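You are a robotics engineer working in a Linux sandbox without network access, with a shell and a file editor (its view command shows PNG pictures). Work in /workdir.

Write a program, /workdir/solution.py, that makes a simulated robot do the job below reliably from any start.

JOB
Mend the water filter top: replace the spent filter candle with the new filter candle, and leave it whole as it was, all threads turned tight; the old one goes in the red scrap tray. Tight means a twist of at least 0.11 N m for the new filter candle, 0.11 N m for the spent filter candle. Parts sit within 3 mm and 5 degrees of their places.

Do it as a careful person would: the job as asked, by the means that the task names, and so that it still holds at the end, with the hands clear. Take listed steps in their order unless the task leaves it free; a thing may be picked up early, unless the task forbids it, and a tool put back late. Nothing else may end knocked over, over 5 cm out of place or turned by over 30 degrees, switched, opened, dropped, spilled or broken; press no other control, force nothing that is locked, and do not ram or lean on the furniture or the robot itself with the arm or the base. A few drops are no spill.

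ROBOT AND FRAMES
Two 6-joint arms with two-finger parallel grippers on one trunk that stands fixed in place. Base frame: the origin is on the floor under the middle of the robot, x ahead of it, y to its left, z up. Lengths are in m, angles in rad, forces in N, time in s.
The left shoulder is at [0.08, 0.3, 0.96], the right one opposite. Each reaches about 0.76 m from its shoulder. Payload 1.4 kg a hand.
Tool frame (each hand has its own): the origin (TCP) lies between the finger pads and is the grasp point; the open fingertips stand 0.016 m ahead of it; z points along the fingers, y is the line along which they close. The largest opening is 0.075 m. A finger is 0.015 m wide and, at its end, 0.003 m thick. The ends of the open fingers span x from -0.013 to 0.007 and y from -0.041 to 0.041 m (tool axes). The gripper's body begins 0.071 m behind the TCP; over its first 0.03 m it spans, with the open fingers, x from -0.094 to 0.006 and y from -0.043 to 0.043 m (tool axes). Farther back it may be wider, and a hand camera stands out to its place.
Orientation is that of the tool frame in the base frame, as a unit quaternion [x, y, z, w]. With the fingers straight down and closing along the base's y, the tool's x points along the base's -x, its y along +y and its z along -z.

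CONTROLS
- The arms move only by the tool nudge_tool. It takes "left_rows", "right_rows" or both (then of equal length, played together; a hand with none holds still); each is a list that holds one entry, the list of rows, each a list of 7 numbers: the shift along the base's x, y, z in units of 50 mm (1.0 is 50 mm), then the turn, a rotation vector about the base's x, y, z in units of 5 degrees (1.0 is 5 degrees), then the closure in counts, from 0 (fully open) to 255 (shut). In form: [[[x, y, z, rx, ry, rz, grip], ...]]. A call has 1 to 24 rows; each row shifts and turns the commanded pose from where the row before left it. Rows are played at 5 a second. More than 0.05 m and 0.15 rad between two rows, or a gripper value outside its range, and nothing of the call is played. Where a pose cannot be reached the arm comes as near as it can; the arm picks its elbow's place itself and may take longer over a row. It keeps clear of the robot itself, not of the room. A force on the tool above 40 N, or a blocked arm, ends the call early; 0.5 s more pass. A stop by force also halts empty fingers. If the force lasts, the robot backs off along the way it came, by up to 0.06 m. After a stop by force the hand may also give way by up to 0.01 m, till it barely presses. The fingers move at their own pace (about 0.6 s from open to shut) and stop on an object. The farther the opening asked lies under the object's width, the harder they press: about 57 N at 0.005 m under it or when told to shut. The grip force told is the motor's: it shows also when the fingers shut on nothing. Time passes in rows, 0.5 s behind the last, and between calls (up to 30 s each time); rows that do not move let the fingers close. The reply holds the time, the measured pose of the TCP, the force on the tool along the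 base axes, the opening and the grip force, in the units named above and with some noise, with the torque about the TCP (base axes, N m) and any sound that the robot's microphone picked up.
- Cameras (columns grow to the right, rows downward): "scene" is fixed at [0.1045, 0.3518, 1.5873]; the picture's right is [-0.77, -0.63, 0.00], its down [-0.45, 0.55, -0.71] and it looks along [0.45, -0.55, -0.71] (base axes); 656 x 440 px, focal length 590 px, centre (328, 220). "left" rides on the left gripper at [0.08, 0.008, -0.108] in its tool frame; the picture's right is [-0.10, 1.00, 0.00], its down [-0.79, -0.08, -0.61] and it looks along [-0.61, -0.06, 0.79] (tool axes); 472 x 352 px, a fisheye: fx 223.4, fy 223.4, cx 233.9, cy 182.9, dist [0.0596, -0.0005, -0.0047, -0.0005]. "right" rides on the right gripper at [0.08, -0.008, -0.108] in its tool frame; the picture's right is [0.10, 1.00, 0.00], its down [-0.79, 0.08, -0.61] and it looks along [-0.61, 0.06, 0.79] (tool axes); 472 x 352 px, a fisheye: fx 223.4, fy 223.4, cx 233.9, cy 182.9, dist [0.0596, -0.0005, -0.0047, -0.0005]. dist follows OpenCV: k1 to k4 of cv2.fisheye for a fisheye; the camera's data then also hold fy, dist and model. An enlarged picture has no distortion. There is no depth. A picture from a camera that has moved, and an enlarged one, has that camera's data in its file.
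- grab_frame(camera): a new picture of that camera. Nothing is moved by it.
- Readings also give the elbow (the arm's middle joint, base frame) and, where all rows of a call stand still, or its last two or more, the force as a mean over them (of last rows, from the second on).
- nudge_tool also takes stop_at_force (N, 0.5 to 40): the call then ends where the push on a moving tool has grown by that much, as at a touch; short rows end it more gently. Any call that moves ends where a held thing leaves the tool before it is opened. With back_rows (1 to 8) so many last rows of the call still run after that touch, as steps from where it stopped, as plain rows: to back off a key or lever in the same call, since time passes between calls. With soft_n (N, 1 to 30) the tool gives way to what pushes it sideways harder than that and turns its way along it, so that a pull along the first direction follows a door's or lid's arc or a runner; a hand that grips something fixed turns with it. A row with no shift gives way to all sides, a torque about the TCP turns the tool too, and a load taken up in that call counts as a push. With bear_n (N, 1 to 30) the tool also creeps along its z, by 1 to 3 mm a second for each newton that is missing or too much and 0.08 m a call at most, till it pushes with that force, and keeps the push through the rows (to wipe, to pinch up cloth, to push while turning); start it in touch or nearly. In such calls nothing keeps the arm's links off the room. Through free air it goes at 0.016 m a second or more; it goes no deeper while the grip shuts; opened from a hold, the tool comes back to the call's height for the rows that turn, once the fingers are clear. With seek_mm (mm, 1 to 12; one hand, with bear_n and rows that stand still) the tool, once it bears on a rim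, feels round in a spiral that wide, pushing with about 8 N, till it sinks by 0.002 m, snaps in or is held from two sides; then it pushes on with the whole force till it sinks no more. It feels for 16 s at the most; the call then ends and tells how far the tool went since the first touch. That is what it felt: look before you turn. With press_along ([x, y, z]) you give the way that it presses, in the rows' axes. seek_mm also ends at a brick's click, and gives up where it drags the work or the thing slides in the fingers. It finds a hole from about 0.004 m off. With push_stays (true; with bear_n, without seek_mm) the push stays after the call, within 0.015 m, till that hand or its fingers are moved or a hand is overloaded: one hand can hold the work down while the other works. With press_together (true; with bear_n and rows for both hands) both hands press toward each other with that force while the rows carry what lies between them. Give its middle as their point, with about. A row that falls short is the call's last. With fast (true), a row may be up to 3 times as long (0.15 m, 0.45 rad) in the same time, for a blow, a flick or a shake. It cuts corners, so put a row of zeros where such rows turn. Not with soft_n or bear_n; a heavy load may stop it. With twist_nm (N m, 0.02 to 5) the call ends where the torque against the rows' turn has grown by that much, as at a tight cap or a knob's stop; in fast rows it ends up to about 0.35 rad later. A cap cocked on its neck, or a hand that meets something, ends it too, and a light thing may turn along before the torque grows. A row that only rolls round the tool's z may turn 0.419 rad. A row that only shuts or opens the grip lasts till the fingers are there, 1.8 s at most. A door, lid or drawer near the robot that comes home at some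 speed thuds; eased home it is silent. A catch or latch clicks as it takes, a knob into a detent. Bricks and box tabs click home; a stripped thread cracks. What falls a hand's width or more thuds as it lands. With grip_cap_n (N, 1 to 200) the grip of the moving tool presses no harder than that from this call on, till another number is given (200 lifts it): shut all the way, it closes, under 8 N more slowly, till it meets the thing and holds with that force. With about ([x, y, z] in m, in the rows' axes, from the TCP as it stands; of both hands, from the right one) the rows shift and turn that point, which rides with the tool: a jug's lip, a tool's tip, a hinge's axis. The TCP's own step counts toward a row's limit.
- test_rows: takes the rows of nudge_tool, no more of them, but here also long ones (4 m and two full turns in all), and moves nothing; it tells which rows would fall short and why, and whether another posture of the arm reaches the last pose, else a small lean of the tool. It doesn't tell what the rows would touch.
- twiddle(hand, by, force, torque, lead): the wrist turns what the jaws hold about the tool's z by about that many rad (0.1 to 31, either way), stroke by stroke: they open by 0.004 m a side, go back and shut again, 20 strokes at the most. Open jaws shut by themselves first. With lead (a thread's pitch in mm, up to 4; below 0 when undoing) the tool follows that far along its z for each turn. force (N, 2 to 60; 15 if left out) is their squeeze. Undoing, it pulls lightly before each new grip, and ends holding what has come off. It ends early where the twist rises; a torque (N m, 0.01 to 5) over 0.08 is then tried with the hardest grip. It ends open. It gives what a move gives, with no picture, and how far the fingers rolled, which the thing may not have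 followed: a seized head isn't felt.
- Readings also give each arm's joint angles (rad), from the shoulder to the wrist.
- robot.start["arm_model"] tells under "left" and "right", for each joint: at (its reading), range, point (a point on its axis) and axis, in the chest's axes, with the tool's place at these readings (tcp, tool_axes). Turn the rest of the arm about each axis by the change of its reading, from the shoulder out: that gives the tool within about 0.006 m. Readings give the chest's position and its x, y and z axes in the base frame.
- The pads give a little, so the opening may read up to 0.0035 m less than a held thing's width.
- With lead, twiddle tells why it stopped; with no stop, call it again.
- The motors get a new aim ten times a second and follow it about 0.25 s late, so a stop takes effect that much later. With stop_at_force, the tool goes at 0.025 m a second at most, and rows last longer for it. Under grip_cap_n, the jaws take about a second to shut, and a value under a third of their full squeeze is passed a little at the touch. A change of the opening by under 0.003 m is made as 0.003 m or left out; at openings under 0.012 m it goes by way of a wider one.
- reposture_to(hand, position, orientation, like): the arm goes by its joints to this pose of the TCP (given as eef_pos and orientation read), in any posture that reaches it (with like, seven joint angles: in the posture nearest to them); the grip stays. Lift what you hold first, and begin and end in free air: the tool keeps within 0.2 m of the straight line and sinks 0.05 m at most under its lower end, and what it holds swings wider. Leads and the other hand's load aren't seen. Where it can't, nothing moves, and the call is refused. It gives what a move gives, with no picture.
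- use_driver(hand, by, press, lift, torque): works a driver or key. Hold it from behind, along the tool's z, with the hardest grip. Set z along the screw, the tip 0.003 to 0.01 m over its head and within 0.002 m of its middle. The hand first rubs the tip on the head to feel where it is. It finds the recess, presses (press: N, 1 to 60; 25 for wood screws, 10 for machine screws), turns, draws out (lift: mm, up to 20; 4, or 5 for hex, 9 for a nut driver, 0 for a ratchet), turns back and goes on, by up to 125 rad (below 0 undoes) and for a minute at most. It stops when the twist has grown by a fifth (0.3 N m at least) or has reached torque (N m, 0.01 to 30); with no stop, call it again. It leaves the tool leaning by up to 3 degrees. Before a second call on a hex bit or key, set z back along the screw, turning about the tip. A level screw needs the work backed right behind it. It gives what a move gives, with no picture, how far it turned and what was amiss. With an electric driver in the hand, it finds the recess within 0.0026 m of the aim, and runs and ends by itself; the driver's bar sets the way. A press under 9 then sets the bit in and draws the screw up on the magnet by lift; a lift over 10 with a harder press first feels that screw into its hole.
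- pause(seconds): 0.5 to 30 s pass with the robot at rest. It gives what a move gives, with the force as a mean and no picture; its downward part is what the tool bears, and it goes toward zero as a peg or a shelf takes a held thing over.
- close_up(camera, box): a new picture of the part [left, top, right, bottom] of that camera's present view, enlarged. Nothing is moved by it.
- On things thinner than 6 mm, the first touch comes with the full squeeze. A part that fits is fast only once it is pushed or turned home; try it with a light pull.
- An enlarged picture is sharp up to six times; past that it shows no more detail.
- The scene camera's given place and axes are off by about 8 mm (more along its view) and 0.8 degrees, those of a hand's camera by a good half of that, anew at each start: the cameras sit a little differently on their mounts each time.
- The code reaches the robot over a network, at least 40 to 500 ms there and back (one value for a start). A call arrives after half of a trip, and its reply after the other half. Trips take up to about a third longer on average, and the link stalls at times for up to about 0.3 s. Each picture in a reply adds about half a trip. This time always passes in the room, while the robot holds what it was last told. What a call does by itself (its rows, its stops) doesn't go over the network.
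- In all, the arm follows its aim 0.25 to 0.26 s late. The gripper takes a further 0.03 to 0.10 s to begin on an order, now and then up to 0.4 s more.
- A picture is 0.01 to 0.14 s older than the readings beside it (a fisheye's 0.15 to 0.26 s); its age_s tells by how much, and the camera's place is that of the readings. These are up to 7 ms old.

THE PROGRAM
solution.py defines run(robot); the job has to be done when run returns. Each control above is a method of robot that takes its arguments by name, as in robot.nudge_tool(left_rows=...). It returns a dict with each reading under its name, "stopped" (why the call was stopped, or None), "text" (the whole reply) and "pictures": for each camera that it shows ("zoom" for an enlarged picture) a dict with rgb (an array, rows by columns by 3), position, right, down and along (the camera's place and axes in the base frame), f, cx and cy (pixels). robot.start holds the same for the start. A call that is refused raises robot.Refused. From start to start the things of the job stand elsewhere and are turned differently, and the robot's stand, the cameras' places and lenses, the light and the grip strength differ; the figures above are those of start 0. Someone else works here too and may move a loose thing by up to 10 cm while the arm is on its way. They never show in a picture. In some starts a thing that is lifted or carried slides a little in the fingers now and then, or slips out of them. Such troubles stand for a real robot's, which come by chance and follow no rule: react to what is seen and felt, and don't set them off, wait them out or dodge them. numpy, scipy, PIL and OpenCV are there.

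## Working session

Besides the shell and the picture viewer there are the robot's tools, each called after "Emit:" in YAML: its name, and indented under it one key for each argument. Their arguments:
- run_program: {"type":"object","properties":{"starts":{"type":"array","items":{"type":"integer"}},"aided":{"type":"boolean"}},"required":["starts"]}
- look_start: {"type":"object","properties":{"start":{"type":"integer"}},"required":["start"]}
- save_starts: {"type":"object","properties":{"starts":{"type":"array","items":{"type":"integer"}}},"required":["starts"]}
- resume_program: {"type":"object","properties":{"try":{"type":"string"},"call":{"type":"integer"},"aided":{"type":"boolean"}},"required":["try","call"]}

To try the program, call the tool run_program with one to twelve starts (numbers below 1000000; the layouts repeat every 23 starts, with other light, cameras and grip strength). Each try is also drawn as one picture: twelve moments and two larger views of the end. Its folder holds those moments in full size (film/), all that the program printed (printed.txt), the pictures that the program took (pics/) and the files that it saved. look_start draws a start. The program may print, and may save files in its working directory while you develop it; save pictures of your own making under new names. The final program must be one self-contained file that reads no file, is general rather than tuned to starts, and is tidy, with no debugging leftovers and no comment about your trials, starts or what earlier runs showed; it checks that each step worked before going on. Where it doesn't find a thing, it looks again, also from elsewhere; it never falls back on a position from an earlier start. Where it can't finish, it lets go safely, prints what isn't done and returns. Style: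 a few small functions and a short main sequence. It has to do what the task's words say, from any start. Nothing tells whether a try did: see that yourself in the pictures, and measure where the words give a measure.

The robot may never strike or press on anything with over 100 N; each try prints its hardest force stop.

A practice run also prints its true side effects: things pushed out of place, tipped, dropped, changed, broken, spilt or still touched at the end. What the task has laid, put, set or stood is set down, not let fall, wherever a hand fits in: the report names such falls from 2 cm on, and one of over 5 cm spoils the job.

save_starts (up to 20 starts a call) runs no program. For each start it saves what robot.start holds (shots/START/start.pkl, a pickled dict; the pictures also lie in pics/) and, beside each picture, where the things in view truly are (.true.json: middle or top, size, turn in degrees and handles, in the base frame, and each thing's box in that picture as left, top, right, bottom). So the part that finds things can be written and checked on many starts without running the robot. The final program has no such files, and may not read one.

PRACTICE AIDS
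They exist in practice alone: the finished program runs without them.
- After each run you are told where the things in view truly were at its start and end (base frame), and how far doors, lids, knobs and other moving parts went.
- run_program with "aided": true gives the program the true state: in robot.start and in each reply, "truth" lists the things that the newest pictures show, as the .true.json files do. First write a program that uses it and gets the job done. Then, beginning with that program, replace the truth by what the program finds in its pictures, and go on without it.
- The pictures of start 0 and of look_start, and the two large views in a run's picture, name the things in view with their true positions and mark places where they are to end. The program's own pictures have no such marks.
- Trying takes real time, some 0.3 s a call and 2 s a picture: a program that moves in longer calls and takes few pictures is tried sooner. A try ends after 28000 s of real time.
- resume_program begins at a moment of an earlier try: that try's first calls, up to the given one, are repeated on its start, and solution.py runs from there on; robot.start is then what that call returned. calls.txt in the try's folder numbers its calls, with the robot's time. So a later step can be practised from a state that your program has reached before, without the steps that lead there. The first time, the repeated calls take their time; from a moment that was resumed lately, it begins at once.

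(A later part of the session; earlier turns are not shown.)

```bash
cd /workdir; cat src/c_vision.py src/d_parts.py
```

```text
# ---------------------------------------------------------------- pictures

class View:
    """A hand camera's picture with the camera's pose."""

    def __init__(self, picture, camera):
        self.camera = camera
        self.rgb = np.asarray(picture["rgb"])
        self.focus, self.centre = picture["f"], np.array([picture["cx"], picture["cy"]])
        self.lens = np.poly1d([c for k in picture["dist"][::-1] for c in (k, 0)] + [1, 0])
        self.smooth = cv2.GaussianBlur(self.rgb.astype(np.float32), (0, 0), 0.6)
        self.usable = np.ones(self.rgb.shape[:2], np.uint8)
        v, u = np.indices(self.usable.shape)
        self.usable[np.hypot(u - self.centre[0], v - self.centre[1]) > 1.1 * self.focus] = 0
        self.usable[[0, 1, -2, -1]] = self.usable[:, [0, 1, -2, -1]] = 0

    def pixels(self, points):
        """Project points given in the camera's frame."""
        off_axis = norm(points[..., :2])[..., None] + 1e-12
        angle = np.minimum(np.arctan2(off_axis, points[..., 2:]), 1.6)
        return self.centre + self.focus * self.lens(angle) * points[..., :2] / off_axis

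    def rays(self, pixels):
        """Directions, in the board's frame, that pixels look along."""
        flat = (np.asarray(pixels, float) - self.centre) / self.focus
        angles = np.linspace(0, 1.6, 400)
        angle = np.interp(norm(flat), self.lens(angles), angles)[..., None]
        return np.concatenate([np.sin(angle) * unit(flat), np.cos(angle)], -1) @ self.camera[:3, :3].T

    def on_level(self, pixels, height):
        rays = self.rays(pixels)
        return self.camera[:3, 3] + rays * ((height - self.camera[2, 3]) / np.minimum(rays[..., 2:], -0.05))

    def sample(self, pixels):
        flat = pixels.reshape(-1, pixels.shape[-2], 2).astype(np.float32)
        return cv2.remap(self.smooth, flat, None, cv2.INTER_LINEAR, None, cv2.BORDER_REPLICATE).reshape(*pixels.shape[:-1], 3)

    def sees(self, pixels):
        return map_coordinates(self.usable, [pixels[..., 1], pixels[..., 0]], order=0) > 0

    def cover(self, corners):
        """Leave out the pixels within a polygon."""
        corners = [corners.round().astype(np.int32)]
        cv2.fillPoly(self.usable, corners, 0)
        cv2.polylines(self.usable, corners, True, 0, 6)

    def across(self, points, along):
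        """Pixels of edge points (camera's frame) and the picture's directions across the edge."""
        pixels = self.pixels(points)
        along = unit(self.pixels(points + 1e-4 * along) - pixels)
        return pixels, along[..., ::-1] * [1, -1]

    def edges(self, pixels, across, contrast, reach):
        """The strongest step of the expected kind within `reach` pixels of each point."""
        offsets = np.arange(-reach - 1.5, reach + 1.6, 0.5)
        colours = self.sample(pixels[:, None] + offsets[:, None] * across[:, None])
        strength = strength_of(colours[:, 4:], colours[:, :-4], contrast[:, None])
        offsets, index = offsets[2:-2], np.arange(len(pixels))
        best = np.argmax((strength * (1 - 0.4 * (offsets / reach) ** 2))[:, 1:-1], 1) + 1
        left, peak, right = (strength[index, best + k] for k in (-1, 0, 1))
        shift = offsets[best] + np.clip(0.25 * (left - right) / np.minimum(left - 2 * peak + right, -1e-6), -0.7, 0.7)
        found = pixels + shift[:, None] * across
        return found, (peak > 0.025) & (abs(shift) <= reach) & self.sees(found)


def tint(rgb):
    """Brightness, blue against yellow and green against red; light and shade change only the first."""
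    logs = np.log(rgb + 12)
    return logs @ np.array([[0.15, -0.5, -1], [0.15, -0.5, 1], [0.15, 1, 0]], np.float32)


def strength_of(left, right, contrast):
    """The size of a step of colour, weighted by how well it agrees with the expected contrast."""
    agreement = (unit(tint(left) - tint(right)) * contrast).sum(-1) + 0.3 * ~contrast.any(-1)
    return norm(left - right) / np.sqrt(60 * (left + right + 60).sum(-1)) * np.clip(0.35 + agreement, 0, 1)


def polyline(corners, contrast, count):
    """Edge samples, each a row of place, direction and the contrast of its left to its right."""
    parts = (np.arange(count)[:, None] + 0.5) / count
    return np.vstack([np.c_[a + parts * (b - a), np.tile(np.r_[unit(b - a), contrast], (count, 1))]
                      for a, b in zip(corners, corners[1:])])


def fit(view, outline, place, doubt, reaches):
    """Pull an outline onto the picture's edges.

    place(x) is the thing's pose in the camera's frame, where x has the mean zero and the
    covariance `doubt`; outline(eye) gives its edge samples as seen from a point of its frame.
    Returns x, its covariance and the share of the outline that lies on edges.
    """
    x, prior, share = np.zeros(len(doubt)), np.linalg.cholesky(inv(doubt)).T, 0.0
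    for reach in reaches:
        T = place(x)
        samples = outline(inv(T)[:3, 3])
        pixels, across = view.across(apply(T, samples[:, :3]), samples[:, 3:6] @ T[:3, :3].T)
        found, good = view.edges(pixels, across, samples[:, 6:], reach)
        if good.sum() < 8:
            return x, doubt, 0.0
        slack = max(0.5, reach / 5)

        def misses(x):
            return ((view.pixels(apply(place(x), samples[good, :3])) - found[good]) * across[good]).sum(1)

        def cost(x):
            miss = misses(x) / slack
            return np.r_[np.sign(miss) * np.sqrt(np.log1p(miss ** 2)), prior @ x]

        result = least_squares(cost, x, x_scale=np.sqrt(np.diag(doubt)), max_nfev=12)
        x = result.x
        share = (abs(misses(x)) < 1).sum() / max(view.sees(pixels).sum(), 30)
    return x, inv(result.jac.T @ result.jac), share


# ---------------------------------------------------------------- calibration

FINGER_Z = np.array([16.3, 12.3, 6.3, 0.3, -9.7, -19.7, -29.7]) / 1000
FINGER_BACK_X = np.array([-4.7, -8.3, -13.8, -18.6, -24.8, -31.6, -37.9]) / 1000
FINGER_THICK = np.array([2.6, 3.4, 4.4, 5.5, 7.2, 11.2, 15.4]) / 1000
FINGER_FRONT_X = 0.0063


def finger_corners(gap):
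    """Both fingers' outlines in the tool's frame, as the hand's camera sees them."""
    inner = np.c_[FINGER_BACK_X, np.full(7, gap / 2), FINGER_Z]
    outer = np.c_[np.full(7, FINGER_FRONT_X), gap / 2 + FINGER_THICK, FINGER_Z]
    finger = np.vstack([inner[::-1], [FINGER_FRONT_X, gap / 2, FINGER_Z[0]], outer])
    return finger, finger[::-1] * [1, -1, 1]


def hide_hand(view, arm):
    """Leave out the pixels that the hand itself covers."""
    for finger, side in zip(finger_corners(arm.gap()), (1, -1)):
        root = [[FINGER_FRONT_X, side * (arm.gap() / 2 + 0.036), -0.071], [-0.065, side * arm.gap() / 2, -0.071]]
        view.cover(view.pixels(apply(inv(arm.mount), np.vstack([finger, root[::side]]))))
    body = np.linspace([-0.06, -0.08, -0.06], [-0.06, 0.08, -0.06], 9)
    view.cover(np.vstack([view.pixels(apply(inv(arm.mount), body)), [[420, 270], [420, 360], [50, 360], [50, 270]]]))
    return view


def calibrate_mount(arm, view):
    """Find the camera's place on the hand from where it shows the fingers."""
    samples = np.vstack([polyline(finger, (1, 0, 0), 3) for finger in finger_corners(arm.gap())])
    x, _, share = fit(view, lambda eye: samples, lambda x: inv(pose(x) @ arm.mount),
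                      np.eye(3) * 0.005 ** 2, (16, 10, 6, 3, 2))
    if share > 0.7:
        arm.mount = pose(x) @ arm.mount
    return share > 0.7


def find_board(arm, view):
    """Rough calibration: try many places of the board against the blue top around it."""
    rng = np.random.default_rng(0)
    samples = BOARD.outline(UP)[::2]
    outward = np.cross(samples[:, 3:6], UP)
    mean, spread = np.zeros(6), np.r_[np.minimum(np.sqrt(np.diag(arm.doubt)[6:]), [0.1, 0.15, 0.004]), 0.05, 0.05, 0.06]
    for width in (0.04, 0.03, 0.025, 0.02, 0.015, 0.012):
        tries = mean + spread * rng.standard_normal((2500, 6))
        turns = Rotation.from_rotvec(tries[:, 3:]).as_matrix() @ view.camera[:3, :3]
        inside, outside = (view.pixels((samples[:, :3] + k * width * outward - tries[:, None, :3] - view.camera[:3, 3]) @ turns)
                           for k in (-1, 1))
        change = np.clip(tint(view.sample(outside)) - tint(view.sample(inside)), -0.5, 0.5)[..., 1]
        best = tries[np.argsort(-(change * view.sees(inside) * view.sees(outside)).sum(1))[:40]]
        mean, spread = best.mean(0), best.std(0) * 1.2
    goal = stepped(view.camera, mean) @ inv(arm.mount)
    arm.errors[3:6] += np.linalg.solve(arm.chain(arm.joints())[1][3:, 3:], mean[3:])
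    arm.errors[6:] += step(arm.where(), goal)[:3]


def calibrate_joints(arm, view):
    """Improve the joint offsets and the board's place from the board's edges."""
    play = np.diag(np.repeat([0.002, 0.35 * DEG], 3) ** 2)
    x, doubt, share = fit(view, BOARD.outline, lambda x: inv(stepped(arm.where(arm.errors + x[:9]), x[9:]) @ arm.mount),
                          block_diag(arm.doubt, play), (14, 8, 4, 2, 2))
    if share > 0.5:
        arm.errors, arm.doubt = arm.errors + x[:9], doubt[:9, :9]
    return share > 0.5


# ---------------------------------------------------------------- the things

BLACK, WHITE, STEEL, CREAM = (-1, 0, 0), (0.9, 0.4, 0), (0, 0, 0), (0.9, 0, 0.4)
GREEN, BLUE, BROWN, RED, WOOD = (-0.3, 0, 0.9), (0, 1, 0), (0, -0.7, -0.7), (-0.3, 0, -0.95), (0, -1, 0)
PAD = pose((0.002, 0, -0.008))  # the tool's pose from the middle of the pads


def cross2(u, v):
    return u[..., 0] * v[..., 1] - u[..., 1] * v[..., 0]


def grip_at(height, lean):
    """The tool's pose in a part's frame, with the pads at that height (mm) and the fingers leant (degrees)."""
    return pointing(height / 1000 * UP, 0, lean * DEG) @ PAD


class Box:
    """A rectangular thing with its origin below the middle of its top, which lies at `height`."""

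    def __init__(self, name, size, height, colour):
        self.name, self.size, self.height, self.colour = name, np.array(size), height, colour
        self.radius, self.least = norm(self.size[:2]) / 2, 0.6

    def outline(self, eye):
        corners = np.array([[1, 1, 0], [-1, 1, 0], [-1, -1, 0], [1, -1, 0], [1, 1, 0]]) * self.size / 2
        sides = []
        for a, b in zip(corners, corners[1:]):
            level = (self.height - self.size[2] * ((eye - (a + b) / 2) @ (a + b) > 0)) * UP
            sides.append(polyline([a + level, b + level], self.colour, 40))
        return np.vstack(sides)


class Part:
    """A round part. Its profile runs from the middle of its foot, the origin, to the middle of its
    top: radius and height in mm, and the colour of the face that begins there. `seat` is its height
    in the chamber, `entry` the height over that at which it is lined up, `width` its width at the grip."""

    def __init__(self, name, profile, grip=None, width=0, seat=0, entry=0, least=0.55):
        self.name, self.grip, self.least = name, grip, least
        self.width, self.seat, self.entry = width / 1000, seat / 1000, entry / 1000
        self.corners = np.array([corner[:2] for corner in profile]) / 1000
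        self.colours = np.array([corner[2] for corner in profile[:-1]], float)
        self.radius, self.height = self.corners.max(0)

    def hides(self, points, eye):
        """Which of the points lie behind the part."""
        ray = points[:, None] + np.geomspace(0.002, 0.2, 14)[:, None] * unit(eye - points)[:, None]
        ray = np.dstack([norm(ray[..., :2]), ray[..., 2]])[:, :, None]
        a, b, c, d = ray[:, :-1], ray[:, 1:], self.corners[:-1], self.corners[1:]
        return ((cross2(b - a, c - a) * cross2(b - a, d - a) < 0)
                & (cross2(d - c, a - c) * cross2(d - c, b - c) < 0)).any((1, 2))

    def outline(self, eye):
        """Samples of the edges that show from the eye: rims, creases and flanks."""
        away, toward = norm(eye[:2]) + 1e-9, np.arctan2(eye[1], eye[0])
        slopes = unit(np.diff(self.corners, axis=0))
        level = cross2([0, eye[2]] - self.corners[:-1], slopes)
        samples = []
        for k, (corner, slope, colour) in enumerate(zip(self.corners, slopes, self.colours)):
            if slope[1] * away > abs(level[k]):
                spread = np.arccos(-level[k] / (slope[1] * away))
                ends = self.corners[k:k + 2]
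                for side in (1, -1):
                    flank = [circle(*end, toward + side * spread) for end in ends[::side]]
                    samples.append(polyline(flank, colour, int(norm(ends[1] - ends[0]) / 0.003) + 1))
            if k:
                angles = np.linspace(-np.pi, np.pi, int(20 + 700 * corner[0]), endpoint=False)
                before, after = (slopes[j, 1] * away * np.cos(angles) + level[j] > 0 for j in (k - 1, k))
                contrast = np.outer(after, colour) - np.outer(before, self.colours[k - 1])
                rim = (before != after) & (cross2(slopes[k - 1], slope) > 0)
                crease = before & after & (contrast.any(1) | (slopes[k - 1] @ slope < 0.3))
                ring = np.c_[circle(*corner, toward + angles), circle(1, 0, toward + angles + np.pi / 2), unit(contrast)]
                samples.append(ring[rim | crease])
        samples = np.vstack(samples)
        return samples[~self.hides(samples[:, :3], eye)]


def circle(radius, height, angle):
    return np.stack(np.broadcast_arrays(radius * np.cos(angle), radius * np.sin(angle), height), -1)


def candle_of(name, colour, width):
    return Part(name, [(0, 0, BLACK), (5.8, 0, BLACK), (5.8, 9.3, BLACK), (28.5, 9.3, BLACK), (28.5, 16.7, BLACK),
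                       (26.4, 16.7, colour), (26.4, 56.5, colour), (23.2, 64, colour), (12, 67.9, colour), (0, 69.1)],
                grip_at(53, 15), width, seat=13.5, entry=15)


BOARD = Box("work board", (0.34, 0.88, 0.012), 0, WOOD)
TRAY = Box("scrap tray", (0.15, 0.1, 0.025), 0.03, RED)
CHAMBER = Part("chamber", [(0, 0, STEEL), (84.6, 0, STEEL), (84.6, 121.7, STEEL), (83.6, 121.7, STEEL), (83.6, 11, STEEL),
                           (29, 11, BLACK), (29, 22.6, BLACK), (9.4, 22.6, (-1.5, 0, 0)), (0, 15)], least=0.42)
LID = Part("lid", [(0, 0, STEEL), (92, 0, STEEL), (92, 8.6, STEEL), (45, 28, STEEL), (10.8, 31, BLACK),
                   (12.6, 36.6, BLACK), (12.6, 47.2, BLACK), (10, 49.8, BLACK), (0, 49.8)],
           grip_at(43.5, 20), width=25.3, seat=117, entry=14)
DISH = Part("strainer dish", [(0, 0, CREAM), (75, 0, CREAM), (80, 19, CREAM), (87.7, 19, CREAM), (87.7, 20.1, CREAM),
                              (76.5, 20.1, CREAM), (73, 1, CREAM), (25, 1, CREAM), (25, 19.5, CREAM), (23.3, 19.6, GREEN),
                              (23.3, 31, GREEN), (20.8, 35.8, GREEN), (16.5, 35.8, (-0.3, 0, 0)), (0, 35.8)],
            grip_at(17, 20), width=52.8, seat=105, entry=10)
CAGE = Part("candle cage", [(0, 0, BLUE), (33.6, 0, BLUE), (33.6, 78.1, BLUE), (10.7, 78.1, BLUE), (10.7, 94, BLUE), (0, 94)],
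            grip_at(90, 20), width=20.8, seat=10, entry=28)
SPENT, FRESH = candle_of("spent candle", BROWN, 52), candle_of("new candle", WHITE, 50.7)


# ---------------------------------------------------------------- finding them

SAFE = 0.2  # a hand at this height clears everything on the board
RUN_UP = np.array([1.5, 0, 0, 0, 1.5, 1.5]) * DEG  # takes up the play of the unloaded joints the same way at each look


def refine(view, thing, guess, doubt=None, reaches=(12, 8, 5, 3, 2)):
    """A thing's pose near a guess that is good to `doubt` (mm, degrees), and the share of its outline seen."""
    if doubt is None:
        plumb = abs(guess[2, :3])
        doubt = np.r_[5 - 2 * plumb, (1 + 9 * plumb) * [1, 1, 0.01 if isinstance(thing, Part) else 1]]
    seen = inv(view.camera) @ guess
    x, _, share = fit(view, thing.outline, lambda x: seen @ pose(x[:3], x[3:]),
                      np.diag((doubt * np.repeat([0.001, DEG], 3)) ** 2), reaches)
    return guess @ pose(x[:3], x[3:]), share


def square(half, pitch):
    """Level shifts on a grid."""
    line = np.arange(-half, half + 1) * pitch
    return np.array([(x, y, 0) for x in line for y in line])


def search(view, thing, guesses):
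    """Slide each guess over a small level square and refine those that meet the picture's edges best."""
    shifts, ranked = square(4, 0.005), []
    for guess in guesses:
        seen = inv(view.camera) @ guess
        samples = thing.outline(inv(seen)[:3, 3])
        samples = samples[::len(samples) // 60 + 1]
        points = apply(seen, samples[:, :3]) + (shifts @ view.camera[:3, :3])[:, None]
        pixels, across = view.across(points, samples[:, 3:6] @ seen[:3, :3].T)
        strength = strength_of(view.sample(pixels + 2.5 * across), view.sample(pixels - 2.5 * across), samples[:, 6:])
        scores = (np.minimum(strength, 0.3) * view.sees(pixels)).mean(1)
        ranked.append((scores.max(), stepped(guess, shifts[scores.argmax()])))
    ranked.sort(key=lambda entry: -entry[0])
    return max((refine(view, thing, guess, reaches=(8, 5, 3, 2)) for _, guess in ranked[:5]), key=lambda found: found[1])


def hide_load(view, arm):
    """Leave out the pixels that the part in the hand covers."""
    if arm.load:
        points = np.vstack([circle(*corner, np.arange(36) * 10 * DEG) for corner in arm.load.corners])
        pixels = view.pixels(apply(inv(arm.hold @ arm.mount), points))
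        view.cover(cv2.convexHull(pixels.astype(np.float32)))
    return view


def viewpoint(arm, point, turn=0.0):
    """A tool pose from which the camera sees a point well, past what the hand holds."""
    aside = 0.06 + 1.3 * arm.load.radius if arm.load else 0
    for lean in np.arange(10, 60, 4) * DEG:
        back = max(0.13, (clear_height(arm) - point[2]) / np.cos(lean))
        goal = pointing(point, arm.heading(point) + turn, lean) @ pose((-0.01, -aside, -back))
        if arm.load:
            goal = upright(arm, goal[:3, 3] - arm.hold[2, 3] * UP) @ arm.hold
        if arm.room(goal) > 0.1:
            break
    return goal


def find(arm, thing, guesses, confirm=True):
    """Look for a thing at its likely poses, then farther round them and from other places."""
    for aside in (0, 0, 0), (0, -0.12, 0), (0, 0.12, 0), (-0.12, 0, 0):
        aim = apply(guesses[0], thing.height * UP) + aside
        goal = viewpoint(arm, aim)
        travel(arm, arm.placed(arm.solve(goal, arm.rest)[0] - RUN_UP))
        arm.move(goal)
        view = hide_load(arm.look(), arm)
        for half in 0, 3:
            at, share = search(view, thing, [stepped(guess, shift) for guess in guesses for shift in square(half, 0.045)])
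            if share > thing.least:
                far = norm(apply(at, thing.height * UP) - aim) > 0.05
                return find(arm, thing, [at], False) if far and confirm else at
    raise Trouble(f"the {thing.name} is not to be found")
```

```bash
cd /workdir; cat src/e_job.py; cat dev/rec2.py; cat dev/mk.sh dev/d.sh
```

```text
# ---------------------------------------------------------------- handling

ASIDE = np.array([(0, 0, 0), (2, 0, 0), (-2, 0, 0), (0, 2, 0), (0, -2, 0)]) / 1000  # where a part that stands high is tried


def upright(arm, point, turn=0.0):
    """The pose of a standing part that faces away from the arm's shoulder."""
    return pose(point, (arm.heading(point) + turn) * UP)


def lying(point, heading):
    """The pose of a candle on its side over a point, with its dome toward the heading."""
    return pose(point + 0.027 * UP, heading * UP) @ pose(turn=(0, 94.5 * DEG, 0)) @ pose(-0.0345 * UP)


def seat_of(arm, part, chamber):
    return upright(arm, chamber[:3, 3] + part.seat * UP)


def clear_height(arm):
    """The tool's height at which the hand and its load pass over the chamber."""
    return max(0.14, arm.load.seat + 0.04) + arm.load.grip[2, 3] if arm.load else SAFE


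def travel(arm, goal, **options):
    """Go up, across and down."""
    ends = arm.placed(arm.target), goal
    level = clear_height(arm) if norm(step(*ends)[:2]) > 0.08 else max(T[2, 3] for T in ends)
    arm.move(*[raised(T, level - T[2, 3]) for T in ends if T[2, 3] < level - 0.01], goal, **options)


def opening_for(part):
    return max(part.width + 0.013, 0.05)


def close_on(arm, part, at, grip):
    """Grip a part; the fingers bring it into the plane between them."""
    arm.move(at @ grip, pace=0.5, within=0.0015)
    arm.jaws(0)
    if abs(arm.gap() - part.width) > 0.003:
        raise Trouble(f"the fingers missed the {part.name}")
    arm.load, arm.hold = part, stepped(grip, step(grip, inv(at) @ arm.where()) * [1, 0, 1, 0, 1, 0])


def pick(arm, part, at, grip, away=0.04 * UP):
    """Stop short of a part, look where it is, and grip it."""
    arm.jaws(opening_for(part))
    for _ in range(3):
        travel(arm, stepped(at @ grip, away), within=0.003)
        before, (at, share) = at, refine(arm.look(), part, at)
        if share < 0.8 * part.least:
            raise Trouble(f"the {part.name} is not where it was")
        if norm(step(before, at)[:3]) < 0.008:
            break
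    close_on(arm, part, at, grip)
    return at


def take(arm, part, places):
    """Find a standing part and grip it, unless it is in the hand."""
    if not arm.load:
        places[part] = find(arm, part, [upright(arm, places[part][:3, 3])])
        places[part] = pick(arm, part, upright(arm, places[part][:3, 3]), part.grip)


def check_hold(arm):
    """Measure how the part sits in the fingers; returns the rest of the picture."""
    part, view = arm.load, arm.look()
    if abs(arm.gap() - part.width) > 0.004:
        raise Trouble(f"the {part.name} has left the fingers")
    swing = 0.7 if part in (SPENT, FRESH) else 3  # a candle's outline hardly shows its lean
    at, share = refine(view, part, arm.where() @ inv(arm.hold), (3, 1, 4, 0.7, swing, 0.1))
    if share > 0.7 * part.least:
        arm.hold = inv(at) @ arm.where()
    return hide_load(view, arm)


def hover(arm, goal, height):
    travel(arm, raised(goal, height) @ arm.hold, within=0.003)
    return check_hold(arm)


def lower(arm, goal, within=0.005):
    """Lower the held part till it rests, and stop pressing; tells whether it went all the way."""
    tool = goal @ arm.hold
    arm.move(raised(tool, arm.load.entry), pace=0.5, within=within)
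    arm.push(raised(tool, -0.002), pace=0.25, press=2)
    arm.relax()
    return arm.where()[2, 3] < tool[2, 3] + 0.006


def let_go(arm, away=0.045 * UP):
    opening = opening_for(arm.load) if arm.load else min(arm.gap() + 0.013, OPEN)
    here, arm.load = arm.where(), None
    arm.jaws(opening)
    arm.move(stepped(here, away), pace=0.6)


def set_down(arm, goal, places):
    """Set the held part down, let go and see that it stays."""
    part = arm.load
    lower(arm, goal)
    places[part] = arm.where() @ inv(arm.hold)
    let_go(arm)
    places[part], share = refine(arm.look(), part, places[part], (5, 5, 4, 3, 3, 0.1))
    if share < 0.8 * part.least:
        raise Trouble(f"the {part.name} has not stayed where it was put")


def free_spot(arm, part, places, wish):
    """The level spot nearest to the wish that has room round it and is easy to reach."""
    spots = square(50, 0.01) + [0, round(wish[1], 2), 0]
    beside = abs(spots[:, 1]) > BOARD.size[1] / 2 + part.radius + 0.005
    spots[beside, 2] = -BOARD.size[2]
    free = (beside | (abs(spots[:, 1]) < BOARD.size[1] / 2 - 0.025)) & (abs(spots[:, 0] + 0.025) < 0.12)
    free &= norm(spots[:, :2] - arm.shoulder()) > 0.27
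    for thing, at in places.items():
        if thing is not part:
            free &= norm(spots[:, :2] - at[:2, 3]) > thing.radius + part.radius + 0.015
    for spot in sorted(spots[free], key=lambda spot: norm(spot - wish)):
        if arm.room(upright(arm, spot) @ part.grip) > 0.2:
            return spot
    raise Trouble(f"there is no room for the {part.name}")


def set_aside(arm, places):
    """Stand the held part beside the chamber."""
    goal = upright(arm, free_spot(arm, arm.load, places, places[CHAMBER][:3, 3] + PARKING[arm.load]))
    hover(arm, goal, arm.load.entry + 0.008)
    set_down(arm, goal, places)


# ---------------------------------------------------------------- turning the candle

STROKES = 6  # half turns that the thread takes
TIGHT = 0.15  # N m, with a margin over what is asked


def headings(start, end):
    return np.linspace(start, end, int(abs(end - start) / 8) + 2)[1:] * DEG


def twist(arm, axis, start, end, press):
    """Turn the held candle, pressing down so that the chamber stays; returns the torque that bends the wrist."""
    arm.push(*[upright(arm, axis, turn) @ arm.hold for turn in headings(start, end)], press=press)
    return abs(arm.target - arm.joints())[5] * STIFFNESS[5]


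def regrip(arm, chamber, start, end):
    """Open, swing back round the standing candle and grip it again; returns the foot of its axis."""
    part = arm.load
    arm.relax()
    chamber[:2, 3] = (arm.where() @ inv(arm.hold))[:2, 3]
    axis, arm.load = chamber[:3, 3] + (part.seat + 0.003) * UP, None
    arm.jaws(opening_for(part))
    arm.move(*[upright(arm, axis, turn) @ part.grip for turn in headings(start, end)])
    close_on(arm, part, upright(arm, axis, end * DEG), part.grip)
    return axis


def comes_off(arm):
    """A light pull tells whether the thread holds the candle."""
    arm.relax()
    here = arm.where()
    arm.push(raised(here, 0.012), pace=0.4)
    return arm.where()[2, 3] > here[2, 3] + 0.005


def start_thread(arm, places):
    """Set the stub into the hole and give a quarter turn, till a pull shows that the thread has taken."""
    for aside in ASIDE:
        axis = line_up(arm, places)[:3, 3] + aside + 0.006 * UP
        if lower(arm, upright(arm, axis), within=0.001):
            twist(arm, axis, 0, -90, press=5)
            if not comes_off(arm):
                return
    raise Trouble("the thread of the new candle does not take")


def tighten(arm, places):
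    """Screw the candle down, the last of it in small steps, till the torque has grown and stays so."""
    torques = []
    for stroke in range(1, 2 * STROKES):
        axis = regrip(arm, places[CHAMBER], -90, 90)
        size = 180 if stroke < STROKES else 6
        for end in range(90 - size, -91, -size):
            torques.append(twist(arm, axis, end + size, end, press=5))
            tight = min(np.median(torques), 0.08) + TIGHT
            if torques[-1] > tight and twist(arm, axis, end, end - 3, press=10) > tight:
                arm.relax()
                return let_go(arm, 0.03 * UP)
    raise Trouble("the new candle does not get tight")


# ---------------------------------------------------------------- the steps

PARKING = {LID: (-0.14, -0.34, 0), DISH: (-0.11, -0.15, 0), CAGE: (-0.14, 0, 0)}  # wished for, from the chamber
SIDE_GRIPS = [grip_at(36, lean) for lean in (115, 107)]
END_FOR_END = pose(0.072 * UP, (np.pi, 0, 0))
MEETING = pose((0.42, 0, 0.93), (40 * DEG, 0, 0)) @ pose(turn=-75 * DEG * UP)  # the candle's pose, base frame


def calibrate(arm):
    """Learn the camera's place on the hand, the joints' offsets and the board's place."""
    side = 1 if arm.side == "left" else -1
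    calibrate_mount(arm, arm.look(hide=False))
    find_board(arm, arm.look())
    seen = 0
    for x, y, turn in (-0.12, 0.15, 0), (-0.06, 0.33, 60), (-0.06, 0.33, -60):
        arm.move(viewpoint(arm, np.array([x, y * side, 0]), turn * side * DEG) @ pose(-0.04 * UP))
        seen += calibrate_joints(arm, arm.look())
    if seen < 2:
        raise Trouble("the work board is not to be made out")


def survey(arm, places):
    """Find the tray, and the filter top by its lid."""
    places[TRAY] = find(arm, TRAY, [pose((0, 0.05, 0), turn * UP) for turn in np.arange(0, 180, 12) * DEG])
    places[LID] = find(arm, LID, [pose((0, -BOARD.size[1] / 4, LID.seat))])
    places[CHAMBER] = pose(places[LID][:3, 3] - LID.seat * UP)


def follow_chamber(arm, places, top=CHAMBER):
    """Look again where the chamber stands, by the thing that is uppermost in it."""
    shift = step(places[top], find(arm, top, [places[top]]))[:3] * [1, 1, 0]
    for thing in {top, CHAMBER}:
        places[thing] = stepped(places[thing], shift)


def lift_out(arm, places, part):
    """Lift a part off its seat and stand it beside the chamber."""
    places.setdefault(part, seat_of(arm, part, places[CHAMBER]))
    take(arm, part, places)
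    if places[part][2, 3] > part.seat - 0.005:
        places[CHAMBER] = pose(places[part][:3, 3] - part.seat * UP)
    set_aside(arm, places)


def unscrew(arm, places):
    places.setdefault(SPENT, seat_of(arm, SPENT, places[CHAMBER]))
    take(arm, SPENT, places)
    axis, start, press = (arm.where() @ inv(arm.hold))[:3, 3], 0, 12
    for stroke in range(2 * STROKES):
        press = 12 if twist(arm, axis, start, 90, press) > TIGHT else 2
        if stroke >= STROKES - 1 and comes_off(arm):
            arm.move(raised(arm.where(), 0.015), upright(arm, axis + 0.03 * UP) @ arm.hold)
            return
        axis, start = regrip(arm, places[CHAMBER], 90, -90), -90
    raise Trouble("the spent candle does not come off")


def scrap(arm, places):
    """Stand the spent candle in the tray, tipped onto its stub and the edge of its foot."""
    take(arm, SPENT, places)
    places[TRAY] = find(arm, TRAY, [places[TRAY]])
    goal = upright(arm, places[TRAY][:3, 3] * [1, 1, 0]) @ pose((0.013, 0, 0.0065), (0, -22 * DEG, 0))
    if refine(hover(arm, goal, 0.035), TRAY, places[TRAY])[1] < 0.7 * TRAY.least:
        raise Trouble("the scrap tray is not where it was")
    set_down(arm, goal, places)


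def best_grip(arm, at, flip=np.eye(4)):
    """The side grip on a lying candle that leaves the joints most room: that room, the candle's pose, the grip."""
    options = [(at @ pose(turn=spin * DEG * UP), flip @ grip, abs(spin)) for spin in (0, 15, -15) for grip in SIDE_GRIPS]
    return max(((min(arm.room(at @ grip, raised(at @ grip, 0.045)), 0.3) - spin / 200, at, grip) for at, grip, spin in options),
               key=lambda option: option[0])


def fetch(arm, places):
    """Pick up the new candle with the camera at its stub's end; turn it round first where that is out of reach."""
    for _ in range(3):
        point = apply(places[FRESH], 0.0345 * UP) * [1, 1, 0] if FRESH in places else np.array([0, 0.28, 0])
        places[FRESH] = find(arm, FRESH, [lying(point, turn) for turn in np.arange(0, 360, 20) * DEG])
        room, at, grip = best_grip(arm, places[FRESH])
        if room > 0.05:
            pick(arm, FRESH, at, grip, 0.05 * UP)
            arm.move(raised(arm.where(), 0.06), pace=0.6)
            return
        pick(arm, FRESH, *best_grip(arm, places[FRESH], END_FOR_END)[1:], 0.05 * UP)
        spot = free_spot(arm, FRESH, places, np.array([-0.01, 0.3, 0]))
        goals = [lying(spot, arm.heading(spot) + turn * DEG) for turn in (80, -80, 95, -95)]
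        goal = max(goals, key=lambda goal: min(arm.room(goal @ arm.hold), best_grip(arm, goal)[0]))
        arm.move(raised(arm.where(), 0.05), pace=0.6)
        arm.move(*arm.swing(raised(goal, 0.05) @ arm.hold))
        set_down(arm, goal, places)
    raise Trouble("the new candle lies out of reach")


def hand_over(taker, places, giver):
    """The right hand takes the new candle by its dome, with its fingers across those of the left."""
    if not giver.load:
        fetch(giver, places)
    giver.move(*giver.swing(pose(giver.errors[6:]) @ MEETING @ giver.hold), within=0.004)
    check_hold(giver)
    at = giver.where() @ inv(giver.hold) @ pose(turn=90 * DEG * UP)
    taker.move(*taker.swing(stepped(at @ FRESH.grip, 0.08 * at[:3, 2])))
    pick(taker, FRESH, at, FRESH.grip, 0.035 * at[:3, 2])
    let_go(giver, -0.07 * giver.where()[:3, 2])
    giver.move(*giver.swing(viewpoint(giver, np.array([-0.1, 0.35, 0]))))
    taker.move(*taker.swing(viewpoint(taker, places[CHAMBER][:3, 3] + CHAMBER.height * UP)))


def line_up(arm, places):
    """Bring a candle or the cage down into the chamber, looking at both on the way; returns its seat."""
    for height in 0.09, arm.load.entry:
        view = hover(arm, seat_of(arm, arm.load, places[CHAMBER]), height)
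        at, share = refine(view, CHAMBER, places[CHAMBER], (4, 4, 3, 0.7, 0.7, 0.1))
        if share > 0.8 * CHAMBER.least:
            places[CHAMBER][:2, 3] = at[:2, 3]
        elif height > 0.05:
            raise Trouble("the chamber is not where it was")
    return seat_of(arm, arm.load, places[CHAMBER])


def screw_in(arm, places, other):
    if not arm.load:
        hand_over(arm, places, other)
    follow_chamber(arm, places)
    start_thread(arm, places)
    tighten(arm, places)
    del places[FRESH]


def refit(arm, places, part):
    """Put a part back on its seat, and shift it till it sits in the middle."""
    top, leeway = DISH if part is LID else CHAMBER, 0.004 if part is CAGE else 0.0018
    if arm.load:
        set_aside(arm, places)
    follow_chamber(arm, places, top)
    seat = seat_of(arm, part, places[CHAMBER])
    take(arm, part, places)
    if part is CAGE:
        goal = line_up(arm, places)
    elif norm(step(places[top], find(arm, top, [places[top]]))[:2]) < 0.012:
        goal = seat
        hover(arm, goal, part.entry + 0.015)
    else:
        raise Trouble("the chamber is not where it was")
    for _ in range(5):
        if not any(lower(arm, stepped(goal, aside), within=0.001) for aside in ASIDE):
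            raise Trouble(f"the {part.name} does not go down")
        let_go(arm)
        places[part] = seat
        places[part] = find(arm, part, [seat])
        miss = step(places[part], seat)
        if norm(miss[:2]) < leeway and abs(miss[2]) < 0.006 and norm(miss[3:5]) < 4 * DEG:
            return
        at = pick(arm, part, upright(arm, places[part][:3, 3]), part.grip)
        goal = upright(arm, np.r_[at[:2, 3] + miss[:2], seat[2, 3]])
    raise Trouble(f"the {part.name} does not sit right")


def back_off(arm):
    if arm.load and abs(arm.gap() - arm.load.width) < 0.004:
        arm.move(raised(arm.where(), 0.03), pace=0.5)
    else:
        arm.load = None
        let_go(arm)


def attempt(task, arm, *arguments):
    for tries_left in 2, 1, 0:
        try:
            return task(arm, *arguments)
        except Trouble as trouble:
            print(f"{task.__name__}: {trouble}")
            if not tries_left:
                raise
            for hand in [arm] + [a for a in arguments if isinstance(a, Arm)]:
                back_off(hand)


def run(robot):
    readings, places = dict(robot.start), {}
    left, right = Arm(robot, "left", readings), Arm(robot, "right", readings)
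    try:
        attempt(calibrate, right)
        attempt(survey, right, places)
        for part in LID, DISH, CAGE:
            attempt(lift_out, right, places, part)
        attempt(unscrew, right, places)
        attempt(scrap, right, places)
        travel(right, viewpoint(right, places[CHAMBER][:3, 3]))
        left.errors[6:], left.doubt[6:, 6:] = right.errors[6:], np.eye(3) * 0.02 ** 2
        attempt(calibrate, left)
        attempt(screw_in, right, places, left)
        for part in CAGE, DISH, LID:
            attempt(refit, right, places, part)
    except (Trouble, robot.Refused) as trouble:
        print("Not done:", trouble)


# ---- development recorder
import pickle as _pk, time as _tm, sys as _sys, traceback as _tb
np.set_printoptions(precision=1, suppress=True, linewidth=220)
_NAMES={'lid':'chamber lid','strainer dish':'strainer dish','candle cage':'candle cage','spent candle':'spent filter candle','new candle':'new filter candle','chamber':'filter chamber','scrap tray':'scrap tray'}
class Rec:
    def __init__(s, robot):
        s._r=robot; s.start=robot.start; s.Refused=robot.Refused; s.log=[('start',{},robot.start,0)]; s.truth={}; s.t0=_tm.time(); s._note(robot.start); s.views=[]; s.fits=[]; s.out=open('dev.txt','w'); s.rd=dict(robot.start); s.snaps=[]
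    def _note(s,rep):
        for t in rep.get('truth') or []: s.truth[t['name']]=t
    def __getattr__(s,name):
        def call(**kw):
            rep=getattr(s._r,name)(**kw); s._note(rep); s.rd.update(rep); s.log.append((name,kw,rep,_tm.time()-s.t0))
            snd=[l for l in rep.get('text','').split('\n') if 'sound' in l or 'heard' in l or 'microphone' in l]
            if rep.get('stopped') or snd: s.say('!!',rep.get('stopped'),snd)
            return rep
        return call
    def say(s,*a):
        st=[f.name for f in _tb.extract_stack()[:-1] if f.name in _TASKS]
        print(len(s.log)-1,'%.0f'%s.rd['time_s'],'.'.join(st),*a,file=s.out,flush=True)
    def true(s,thing):
        t=s.truth.get(_NAMES.get(thing.name)); b=s.truth.get('filter work board')
        if not t or not b or 'centre' not in t: return ''
        return 'T%s y%d t%d'%((np.array(t['centre'])-b['centre']+[0,0,.001])*1000,t['yaw'],t['tilt'])
_TASKS=[k for k,v in list(globals().items()) if callable(v) and getattr(v,'__module__','')==__name__ and k not in('attempt','run','search','refine','fit','Rec')]
_run=run
def run(robot):
    rec=Rec(robot); G=globals(); state={'depth':0}
    def wrap(name,after,owner=None):
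        old=getattr(owner,name) if owner else G[name]
        def new(*a,**k):
            state['depth']+=name=='search'
            try: r=old(*a,**k)
            finally: state['depth']-=name=='search'
            after(r,*a,**k); return r
        new.__name__=name
        setattr(owner,name,new) if owner else G.__setitem__(name,new)
    def looked(v,arm,**k):
        v.index=len(rec.log)-1; rec.views.append((v.index,'.'.join(f.name for f in _tb.extract_stack() if f.name in _TASKS),arm.side,v.camera,arm.mount,arm.gap()))
    def fitted(r,view,thing,guess,*a,**k):
        if state['depth']: return
        T,s=r; rec.fits.append((view.index,thing.name,T,s,guess if isinstance(guess,np.ndarray) else guess[0],np.packbits(view.usable),dict(rec.truth.get(_NAMES.get(thing.name)) or {})))
        c=apply(T,thing.height/2*UP)*1000; z=T[:3,2]
        rec.say('SEE',thing.name[:7],'%.2f'%s,c,'tilt',z[:2]/DEG if z[2]>.9 else 'az%.0f el%.0f'%(np.arctan2(z[1],z[0])/DEG,np.arcsin(z[2])/DEG),rec.true(thing),rec.true(CHAMBER) if thing not in(CHAMBER,TRAY) and abs(c[1]+200)<60 else '')
    def st(a): return 'at',a.where()[:3,3]*1000,'miss',step(a.where(),a.placed(a.target))[:3]*1000,'e',(a.target-a.joints())/DEG,'F',a.read('contact_force'),'Tz',a.read('torque')[2],'g%.1f'%(a.gap()*1000)
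    wrap('look',looked,Arm); wrap('refine',fitted); wrap('search',fitted)
    def pushed(r,a,*g,**k):
        if _sys._getframe(2).f_code.co_name not in('move','relax'): rec.say('PUSH',k.get('press',''),*st(a))
    wrap('push',pushed,Arm)
    def moved(r,a,*g,**k):
        m=step(a.where(),g[-1])
        if norm(m[:3])>max(min(k.get('within',1),.012),.002) or norm(m[3:])>3*DEG: rec.say('MOVE short',m[:3]*1000,m[3:]/DEG,'room %.2f'%a.room(g[-1]),*st(a))
    wrap('move',moved,Arm)
    wrap('close_on',lambda r,a,p,at,g: rec.say('GRIP',*st(a),'off',step(g,a.hold)[:3]*1000))
    wrap('calibrate_joints',lambda r,a,v: rec.say(a.side,r,a.errors[:6]/DEG,a.errors[6:]*1000))
    wrap('calibrate_mount',lambda r,a,v: rec.say(a.side,r,a.mount[:3,3]*1000))
    wrap('relax',lambda r,a: rec.say('RELAX',a.where()[:3,3]*1000,rec.true(a.load) if a.load else ''),Arm)
    try: _run(rec)
    finally:
        print('calls',len(rec.log),'pictures',len(rec.views),'time',rec.rd['time_s'],'real %.0f'%(_tm.time()-rec.t0))
        _pk.dump(rec.log,open('log.pkl','wb')); _pk.dump({'views':rec.views,'fits':rec.fits},open('extra.pkl','wb'))
cd /workdir; cat src/[a-e]_*.py ${1:+dev/$1.py} > solution.py; python3 -m py_compile solution.py; wc -l solution.py
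# d.sh RUN from to
awk -v a=$2 -v b=$3 '$1>=a && $1<=b' /workdir/runs/$1/dev.txt | sed -E 's/ +/ /g; s/\[ /[/g; s/ \]/]/g; s/\. / /g; s/\.\]/]/g; s/-0 /0 /g' | cut -c1-${4:-230}
```

```bash
cd /workdir; ls runs | tail -30; ls runs/012_start25; cat runs/012_start25/printed.txt; bash dev/d.sh 012_start25 0 120 220
```

```text
002_start0
003_start0
004_start0
005_start0
006_start0
007_start0
008_start0
009_start0
010_start0
011_start0
011_start3
011_start7
012_start23
012_start24
012_start25
012_start26
012_start27
012_start28
012_start29
012_start30
012_start31
012_start32
012_start33
012_start34
calls.txt
dev.txt
extra.pkl
film
film.png
log.pkl
pics
printed.txt
solution.py
lift_out: the fingers missed the lid
lift_out: stopped in row 11 (right hand): the force on the tool passed its limit at 44 N (the readings are from after the stop); the commanded pose is now the measured one
scrap: the spent candle has not stayed where it was put
scrap: the fingers missed the spent candle
scrap: the spent candle is not to be found
Not done: the spent candle is not to be found
calls 306 pictures 39 time 389.2 real 953
2 1 calibrate right True [73.8 -3.8 -101.6]
7 6 calibrate right True [-0.1 0 0 1.7 -2.2 1.3] [-491.8 9.9 -741.9]
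10 11 calibrate right True [0.8 0 0 1.4 -2.1 2.2] [-491.2 4.2 -742.5]
13 17 calibrate right True [0.3 0.4 0 0.9 -2.5 1.6] [-494.1 3.2 -741]
17 22 survey.find SEE scrap t 0.26 [1.1 52.5 13.3] tilt [0.7 0.1] T[-71 124 15] y47 t0 
17 22 survey.find SEE scrap t 0.87 [-76.3 136.1 13.7] tilt [-0.8 -1.3] T[-71 124 15] y47 t0 
18 26 survey.find.find.travel MOVE short [-77.4 68.7 3.8] [3.1 -3.1 12.3] room 0.47 at [-29.8 14.5 200] miss [-77.4 68.7 3.8] e [11.5 -12.3 22.1 -14.1 -0.4 -0.6] F [1.6 0.8 0.8] Tz 0.05 g75.0
19 27 survey.find.find MOVE short [-85 75 3.7] [2.4 -3.7 11.9] room 0.47 at [-29.7 14.6 200] miss [-85 75 3.7] e [13 -12.3 22 -14.1 1.1 0.9] F [1.5 0.5 0.2] Tz 0.03 g75.0
21 28 survey.find.find SEE scrap t 0.86 [-76.3 136.1 13.6] tilt [-0.8 -1.7] T[-71 124 15] y47 t0 
22 30 survey.find.travel MOVE short [-58.3 -64.5 43.2] [0.4 -1.6 -6.5] room 0.21 at [29.3 -168.2 250.3] miss [-58.3 -64.5 43.2] e [-6.7 -26.9 35.9 -10.7 -0.1 -0.2] F [-1.8 0 -0.8] Tz -0.02 g75.0
23 31 survey.find MOVE short [-54.1 -31.7 44.4] [1.4 -2.1 -0.8] room 0.21 at [24 -193.6 249.1] miss [-54.2 -31.7 44.4] e [-3 -20.1 23 -5.3 -1.6 -1.9] F [4.1 1.1 1.3] Tz 0.02 g75.0
25 32 survey.find SEE lid 0.84 [0.9 -196.4 145.1] tilt [-0.1 0.1] T[0 -200 142] y-90 t0 T[0 -200 61] y-90 t0
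26 33 lift_out.take.find.travel MOVE short [-53.1 -22.8 39.4] [0.4 -0.9 -1.4] room 0.17 at [25.8 -188 257.3] miss [-53.1 -22.8 39.4] e [-1.5 -17.9 20.7 -3.6 -0.3 -0] F [-0.7 0 -1.6] Tz -0.05 g75.0
27 34 lift_out.take.find MOVE short [-54.9 -16.7 33.8] [0.2 -0.4 -0.2] room 0.17 at [26 -186.6 262.9] miss [-54.9 -16.7 33.8] e [-0.6 -18.1 22.4 -4.5 -0.3 -0.3] F [2 0.4 0.8] Tz 0.03 g75.0
29 35 lift_out.take.find SEE lid 0.88 [0.2 -193.3 145] tilt [0.3 -0] T[0 -200 142] y-90 t0 T[0 -200 61] y-90 t0
35 41 lift_out.take.pick.travel MOVE short [-46.5 -14.2 -57.2] [0 0.4 -0.5] room 0.56 at [42.1 -180.2 267.7] miss [-46.5 -14.2 -57.2] e [-0.4 -24.7 56.2 -31.1 0 0.1] F [-0.7 -0.5 0.2] Tz -0.02 g51.1
37 42 lift_out.take.pick SEE lid 0.88 [0.5 -193 145.6] tilt [0.1 -0.1] T[0 -200 142] y-90 t0 T[0 -200 61] y-90 t0
42 48 lift_out.take.pick.close_on MOVE short [-40.7 -13.6 -47.1] [0.4 -2 -0.4] room 0.71 at [36.7 -180.5 218.1] miss [-40.7 -13.6 -47.1] e [-0.5 -15 35.7 -22.6 0 -0] F [2.8 0 1.3] Tz -0.01 g51.1
45 52 back_off.let_go MOVE short [-9.1 -3.1 20.2] [-0.2 0.2 0.1] room -0.03 at [45.8 -177.4 243] miss [-6.7 -2.5 19.9] e [0 -1.3 -2.6 2.8 0.1 -0.2] F [-3.4 -1 -0.4] Tz -0.01 g13.0
49 56 lift_out.take.find SEE lid 0.88 [0.4 -194.8 144] tilt [0.1 -0] T[0 -200 142] y-90 t0 T[0 -200 61] y-90 t0
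54 61 lift_out.take.pick SEE lid 0.91 [-0.3 -193.2 145.4] tilt [0.1 -0.2] T[0 -200 142] y-90 t0 T[0 -200 61] y-90 t0
60 68 lift_out.take.pick GRIP at [0.7 -194.1 176.2] miss [-5.4 -0.2 -5.4] e [0 0.1 0.8 0.2 -0.3 -0.1] F [-1.4 0.1 0.7] Tz -0.01 g24.9 off [5.3 0 5.4]
65 76 lift_out.set_aside.hover.travel MOVE short [4.3 -5.1 5.4] [-0.8 -0.8 0.1] room 1.05 at [-143.8 -535.3 60.3] miss [4.3 -5.1 5.4] e [-0.2 -0.2 -0.9 0.1 0 -0.3] F [0.1 -0.2 -1.7] Tz -0.03 g24.9
67 77 lift_out.set_aside.hover.check_hold SEE lid 0.99 [-143.1 -535.1 30.1] tilt [-4.4 3.2] T[-147 -535 26] y-140 t6 
70 80 lift_out.set_aside.set_down.lower PUSH 2 at [-139.4 -541.5 45.6] miss [1 -0.1 -4.5] e [0 0.1 1 -2 0 0.1] F [-0.1 0.4 7.8] Tz -0.09 g24.9
71 82 lift_out.set_aside.set_down.lower RELAX [-139.5 -541.9 46.7] T[-144 -540 13] y-141 t0
75 85 lift_out.set_aside.set_down SEE lid 0.95 [-141 -540.5 16.8] tilt [0.8 0.8] T[-144 -540 13] y-141 t0 
79 90 lift_out.take.find SEE straine 0.74 [-2.7 -198.3 125.3] tilt [-0.2 -0.1] T[-2 -203 115] y-91 t0 T[-1 -202 61] y-90 t0
85 97 lift_out.take.pick.travel MOVE short [0.2 0.4 4.4] [0.1 0 0.1] room 0.72 at [-7.3 -199.7 166.8] miss [0.2 0.4 4.4] e [0 -0.2 -0.8 0.9 0 -0] F [-0.9 0.2 0.2] Tz -0.01 g65.9
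87 98 lift_out.take.pick SEE straine 0.57 [-2.5 -198 125.8] tilt [-0.3 -0.2] T[-2 -203 115] y-91 t0 T[-1 -202 61] y-90 t0
92 103 lift_out.take.pick.close_on MOVE short [2.8 0.8 -2.9] [0.4 -1.1 -0.3] room 0.87 at [-9.8 -199.8 134.6] miss [2.8 0.8 -2.9] e [0 -0.1 1.1 -2.1 -0.1 0.3] F [-1.1 0.6 -0.5] Tz -0.03 g65.9
93 105 lift_out.take.pick GRIP at [-10.2 -200.8 136.1] miss [3.2 1.8 -4.4] e [0 -0.1 1.4 -2.6 -0.2 0.3] F [-0.8 -0.4 -0.4] Tz -0.03 g51.3 off [-3.5 0 4.4]
98 112 lift_out.set_aside.hover.travel MOVE short [2.6 -2.8 5] [-0.2 -0.9 -0.7] room 0.70 at [-140.7 -336.1 41.3] miss [2.6 -2.8 5] e [-0.5 -1 -0.2 0.2 0 0.1] F [0.2 -0.2 -1.4] Tz -0.03 g51.3
100 113 lift_out.set_aside.hover.check_hold SEE straine 0.62 [-133.6 -336.8 31.3] tilt [-3.4 0.6] T[-133 -338 21] y-112 t4 
105 118 lift_out.set_aside.set_down.lower PUSH 2 at [-140.3 -337.5 27.8] miss [4 -1.7 -1.5] e [-0.1 -0.3 1.1 -2.7 0.2 -0.1] F [-6.1 1.2 22.9] Tz 0.02 g51.3
106 119 lift_out.set_aside.set_down.lower RELAX [-139.8 -335.8 29.1] T[-134 -340 10] y-113 t0
110 122 lift_out.set_aside.set_down SEE straine 0.60 [-136.6 -341.1 20.5] tilt [0.1 0.5] T[-137 -344 10] y-113 t0 
111 125 lift_out.take.find.travel MOVE short [8 2.1 9] [0.2 -3.2 -1.1] room 0.17 at [-21.1 -210.7 227.7] miss [8 2.1 9] e [0.2 -1 -0.6 -1.6 0.5 1.3] F [-4.2 -0.8 -2.5] Tz -0.03 g65.3
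114 127 lift_out.take.find SEE candle 0.92 [-1.6 -197 60.2] tilt [-0.2 -0.4] T[-1 -202 57] y-90 t0 T[-1 -202 61] y-90 t0
120 134 lift_out.take.pick.travel MOVE short [-5.9 -0.8 -6.3] [-0.3 0.9 0.2] room 0.79 at [0 -196.9 156.4] miss [-5.9 -0.8 -6.3] e [0 -0.3 1.7 -0.6 0 -0] F [-0.2 -0.9 -0.8] Tz 0.01 g50.2
```

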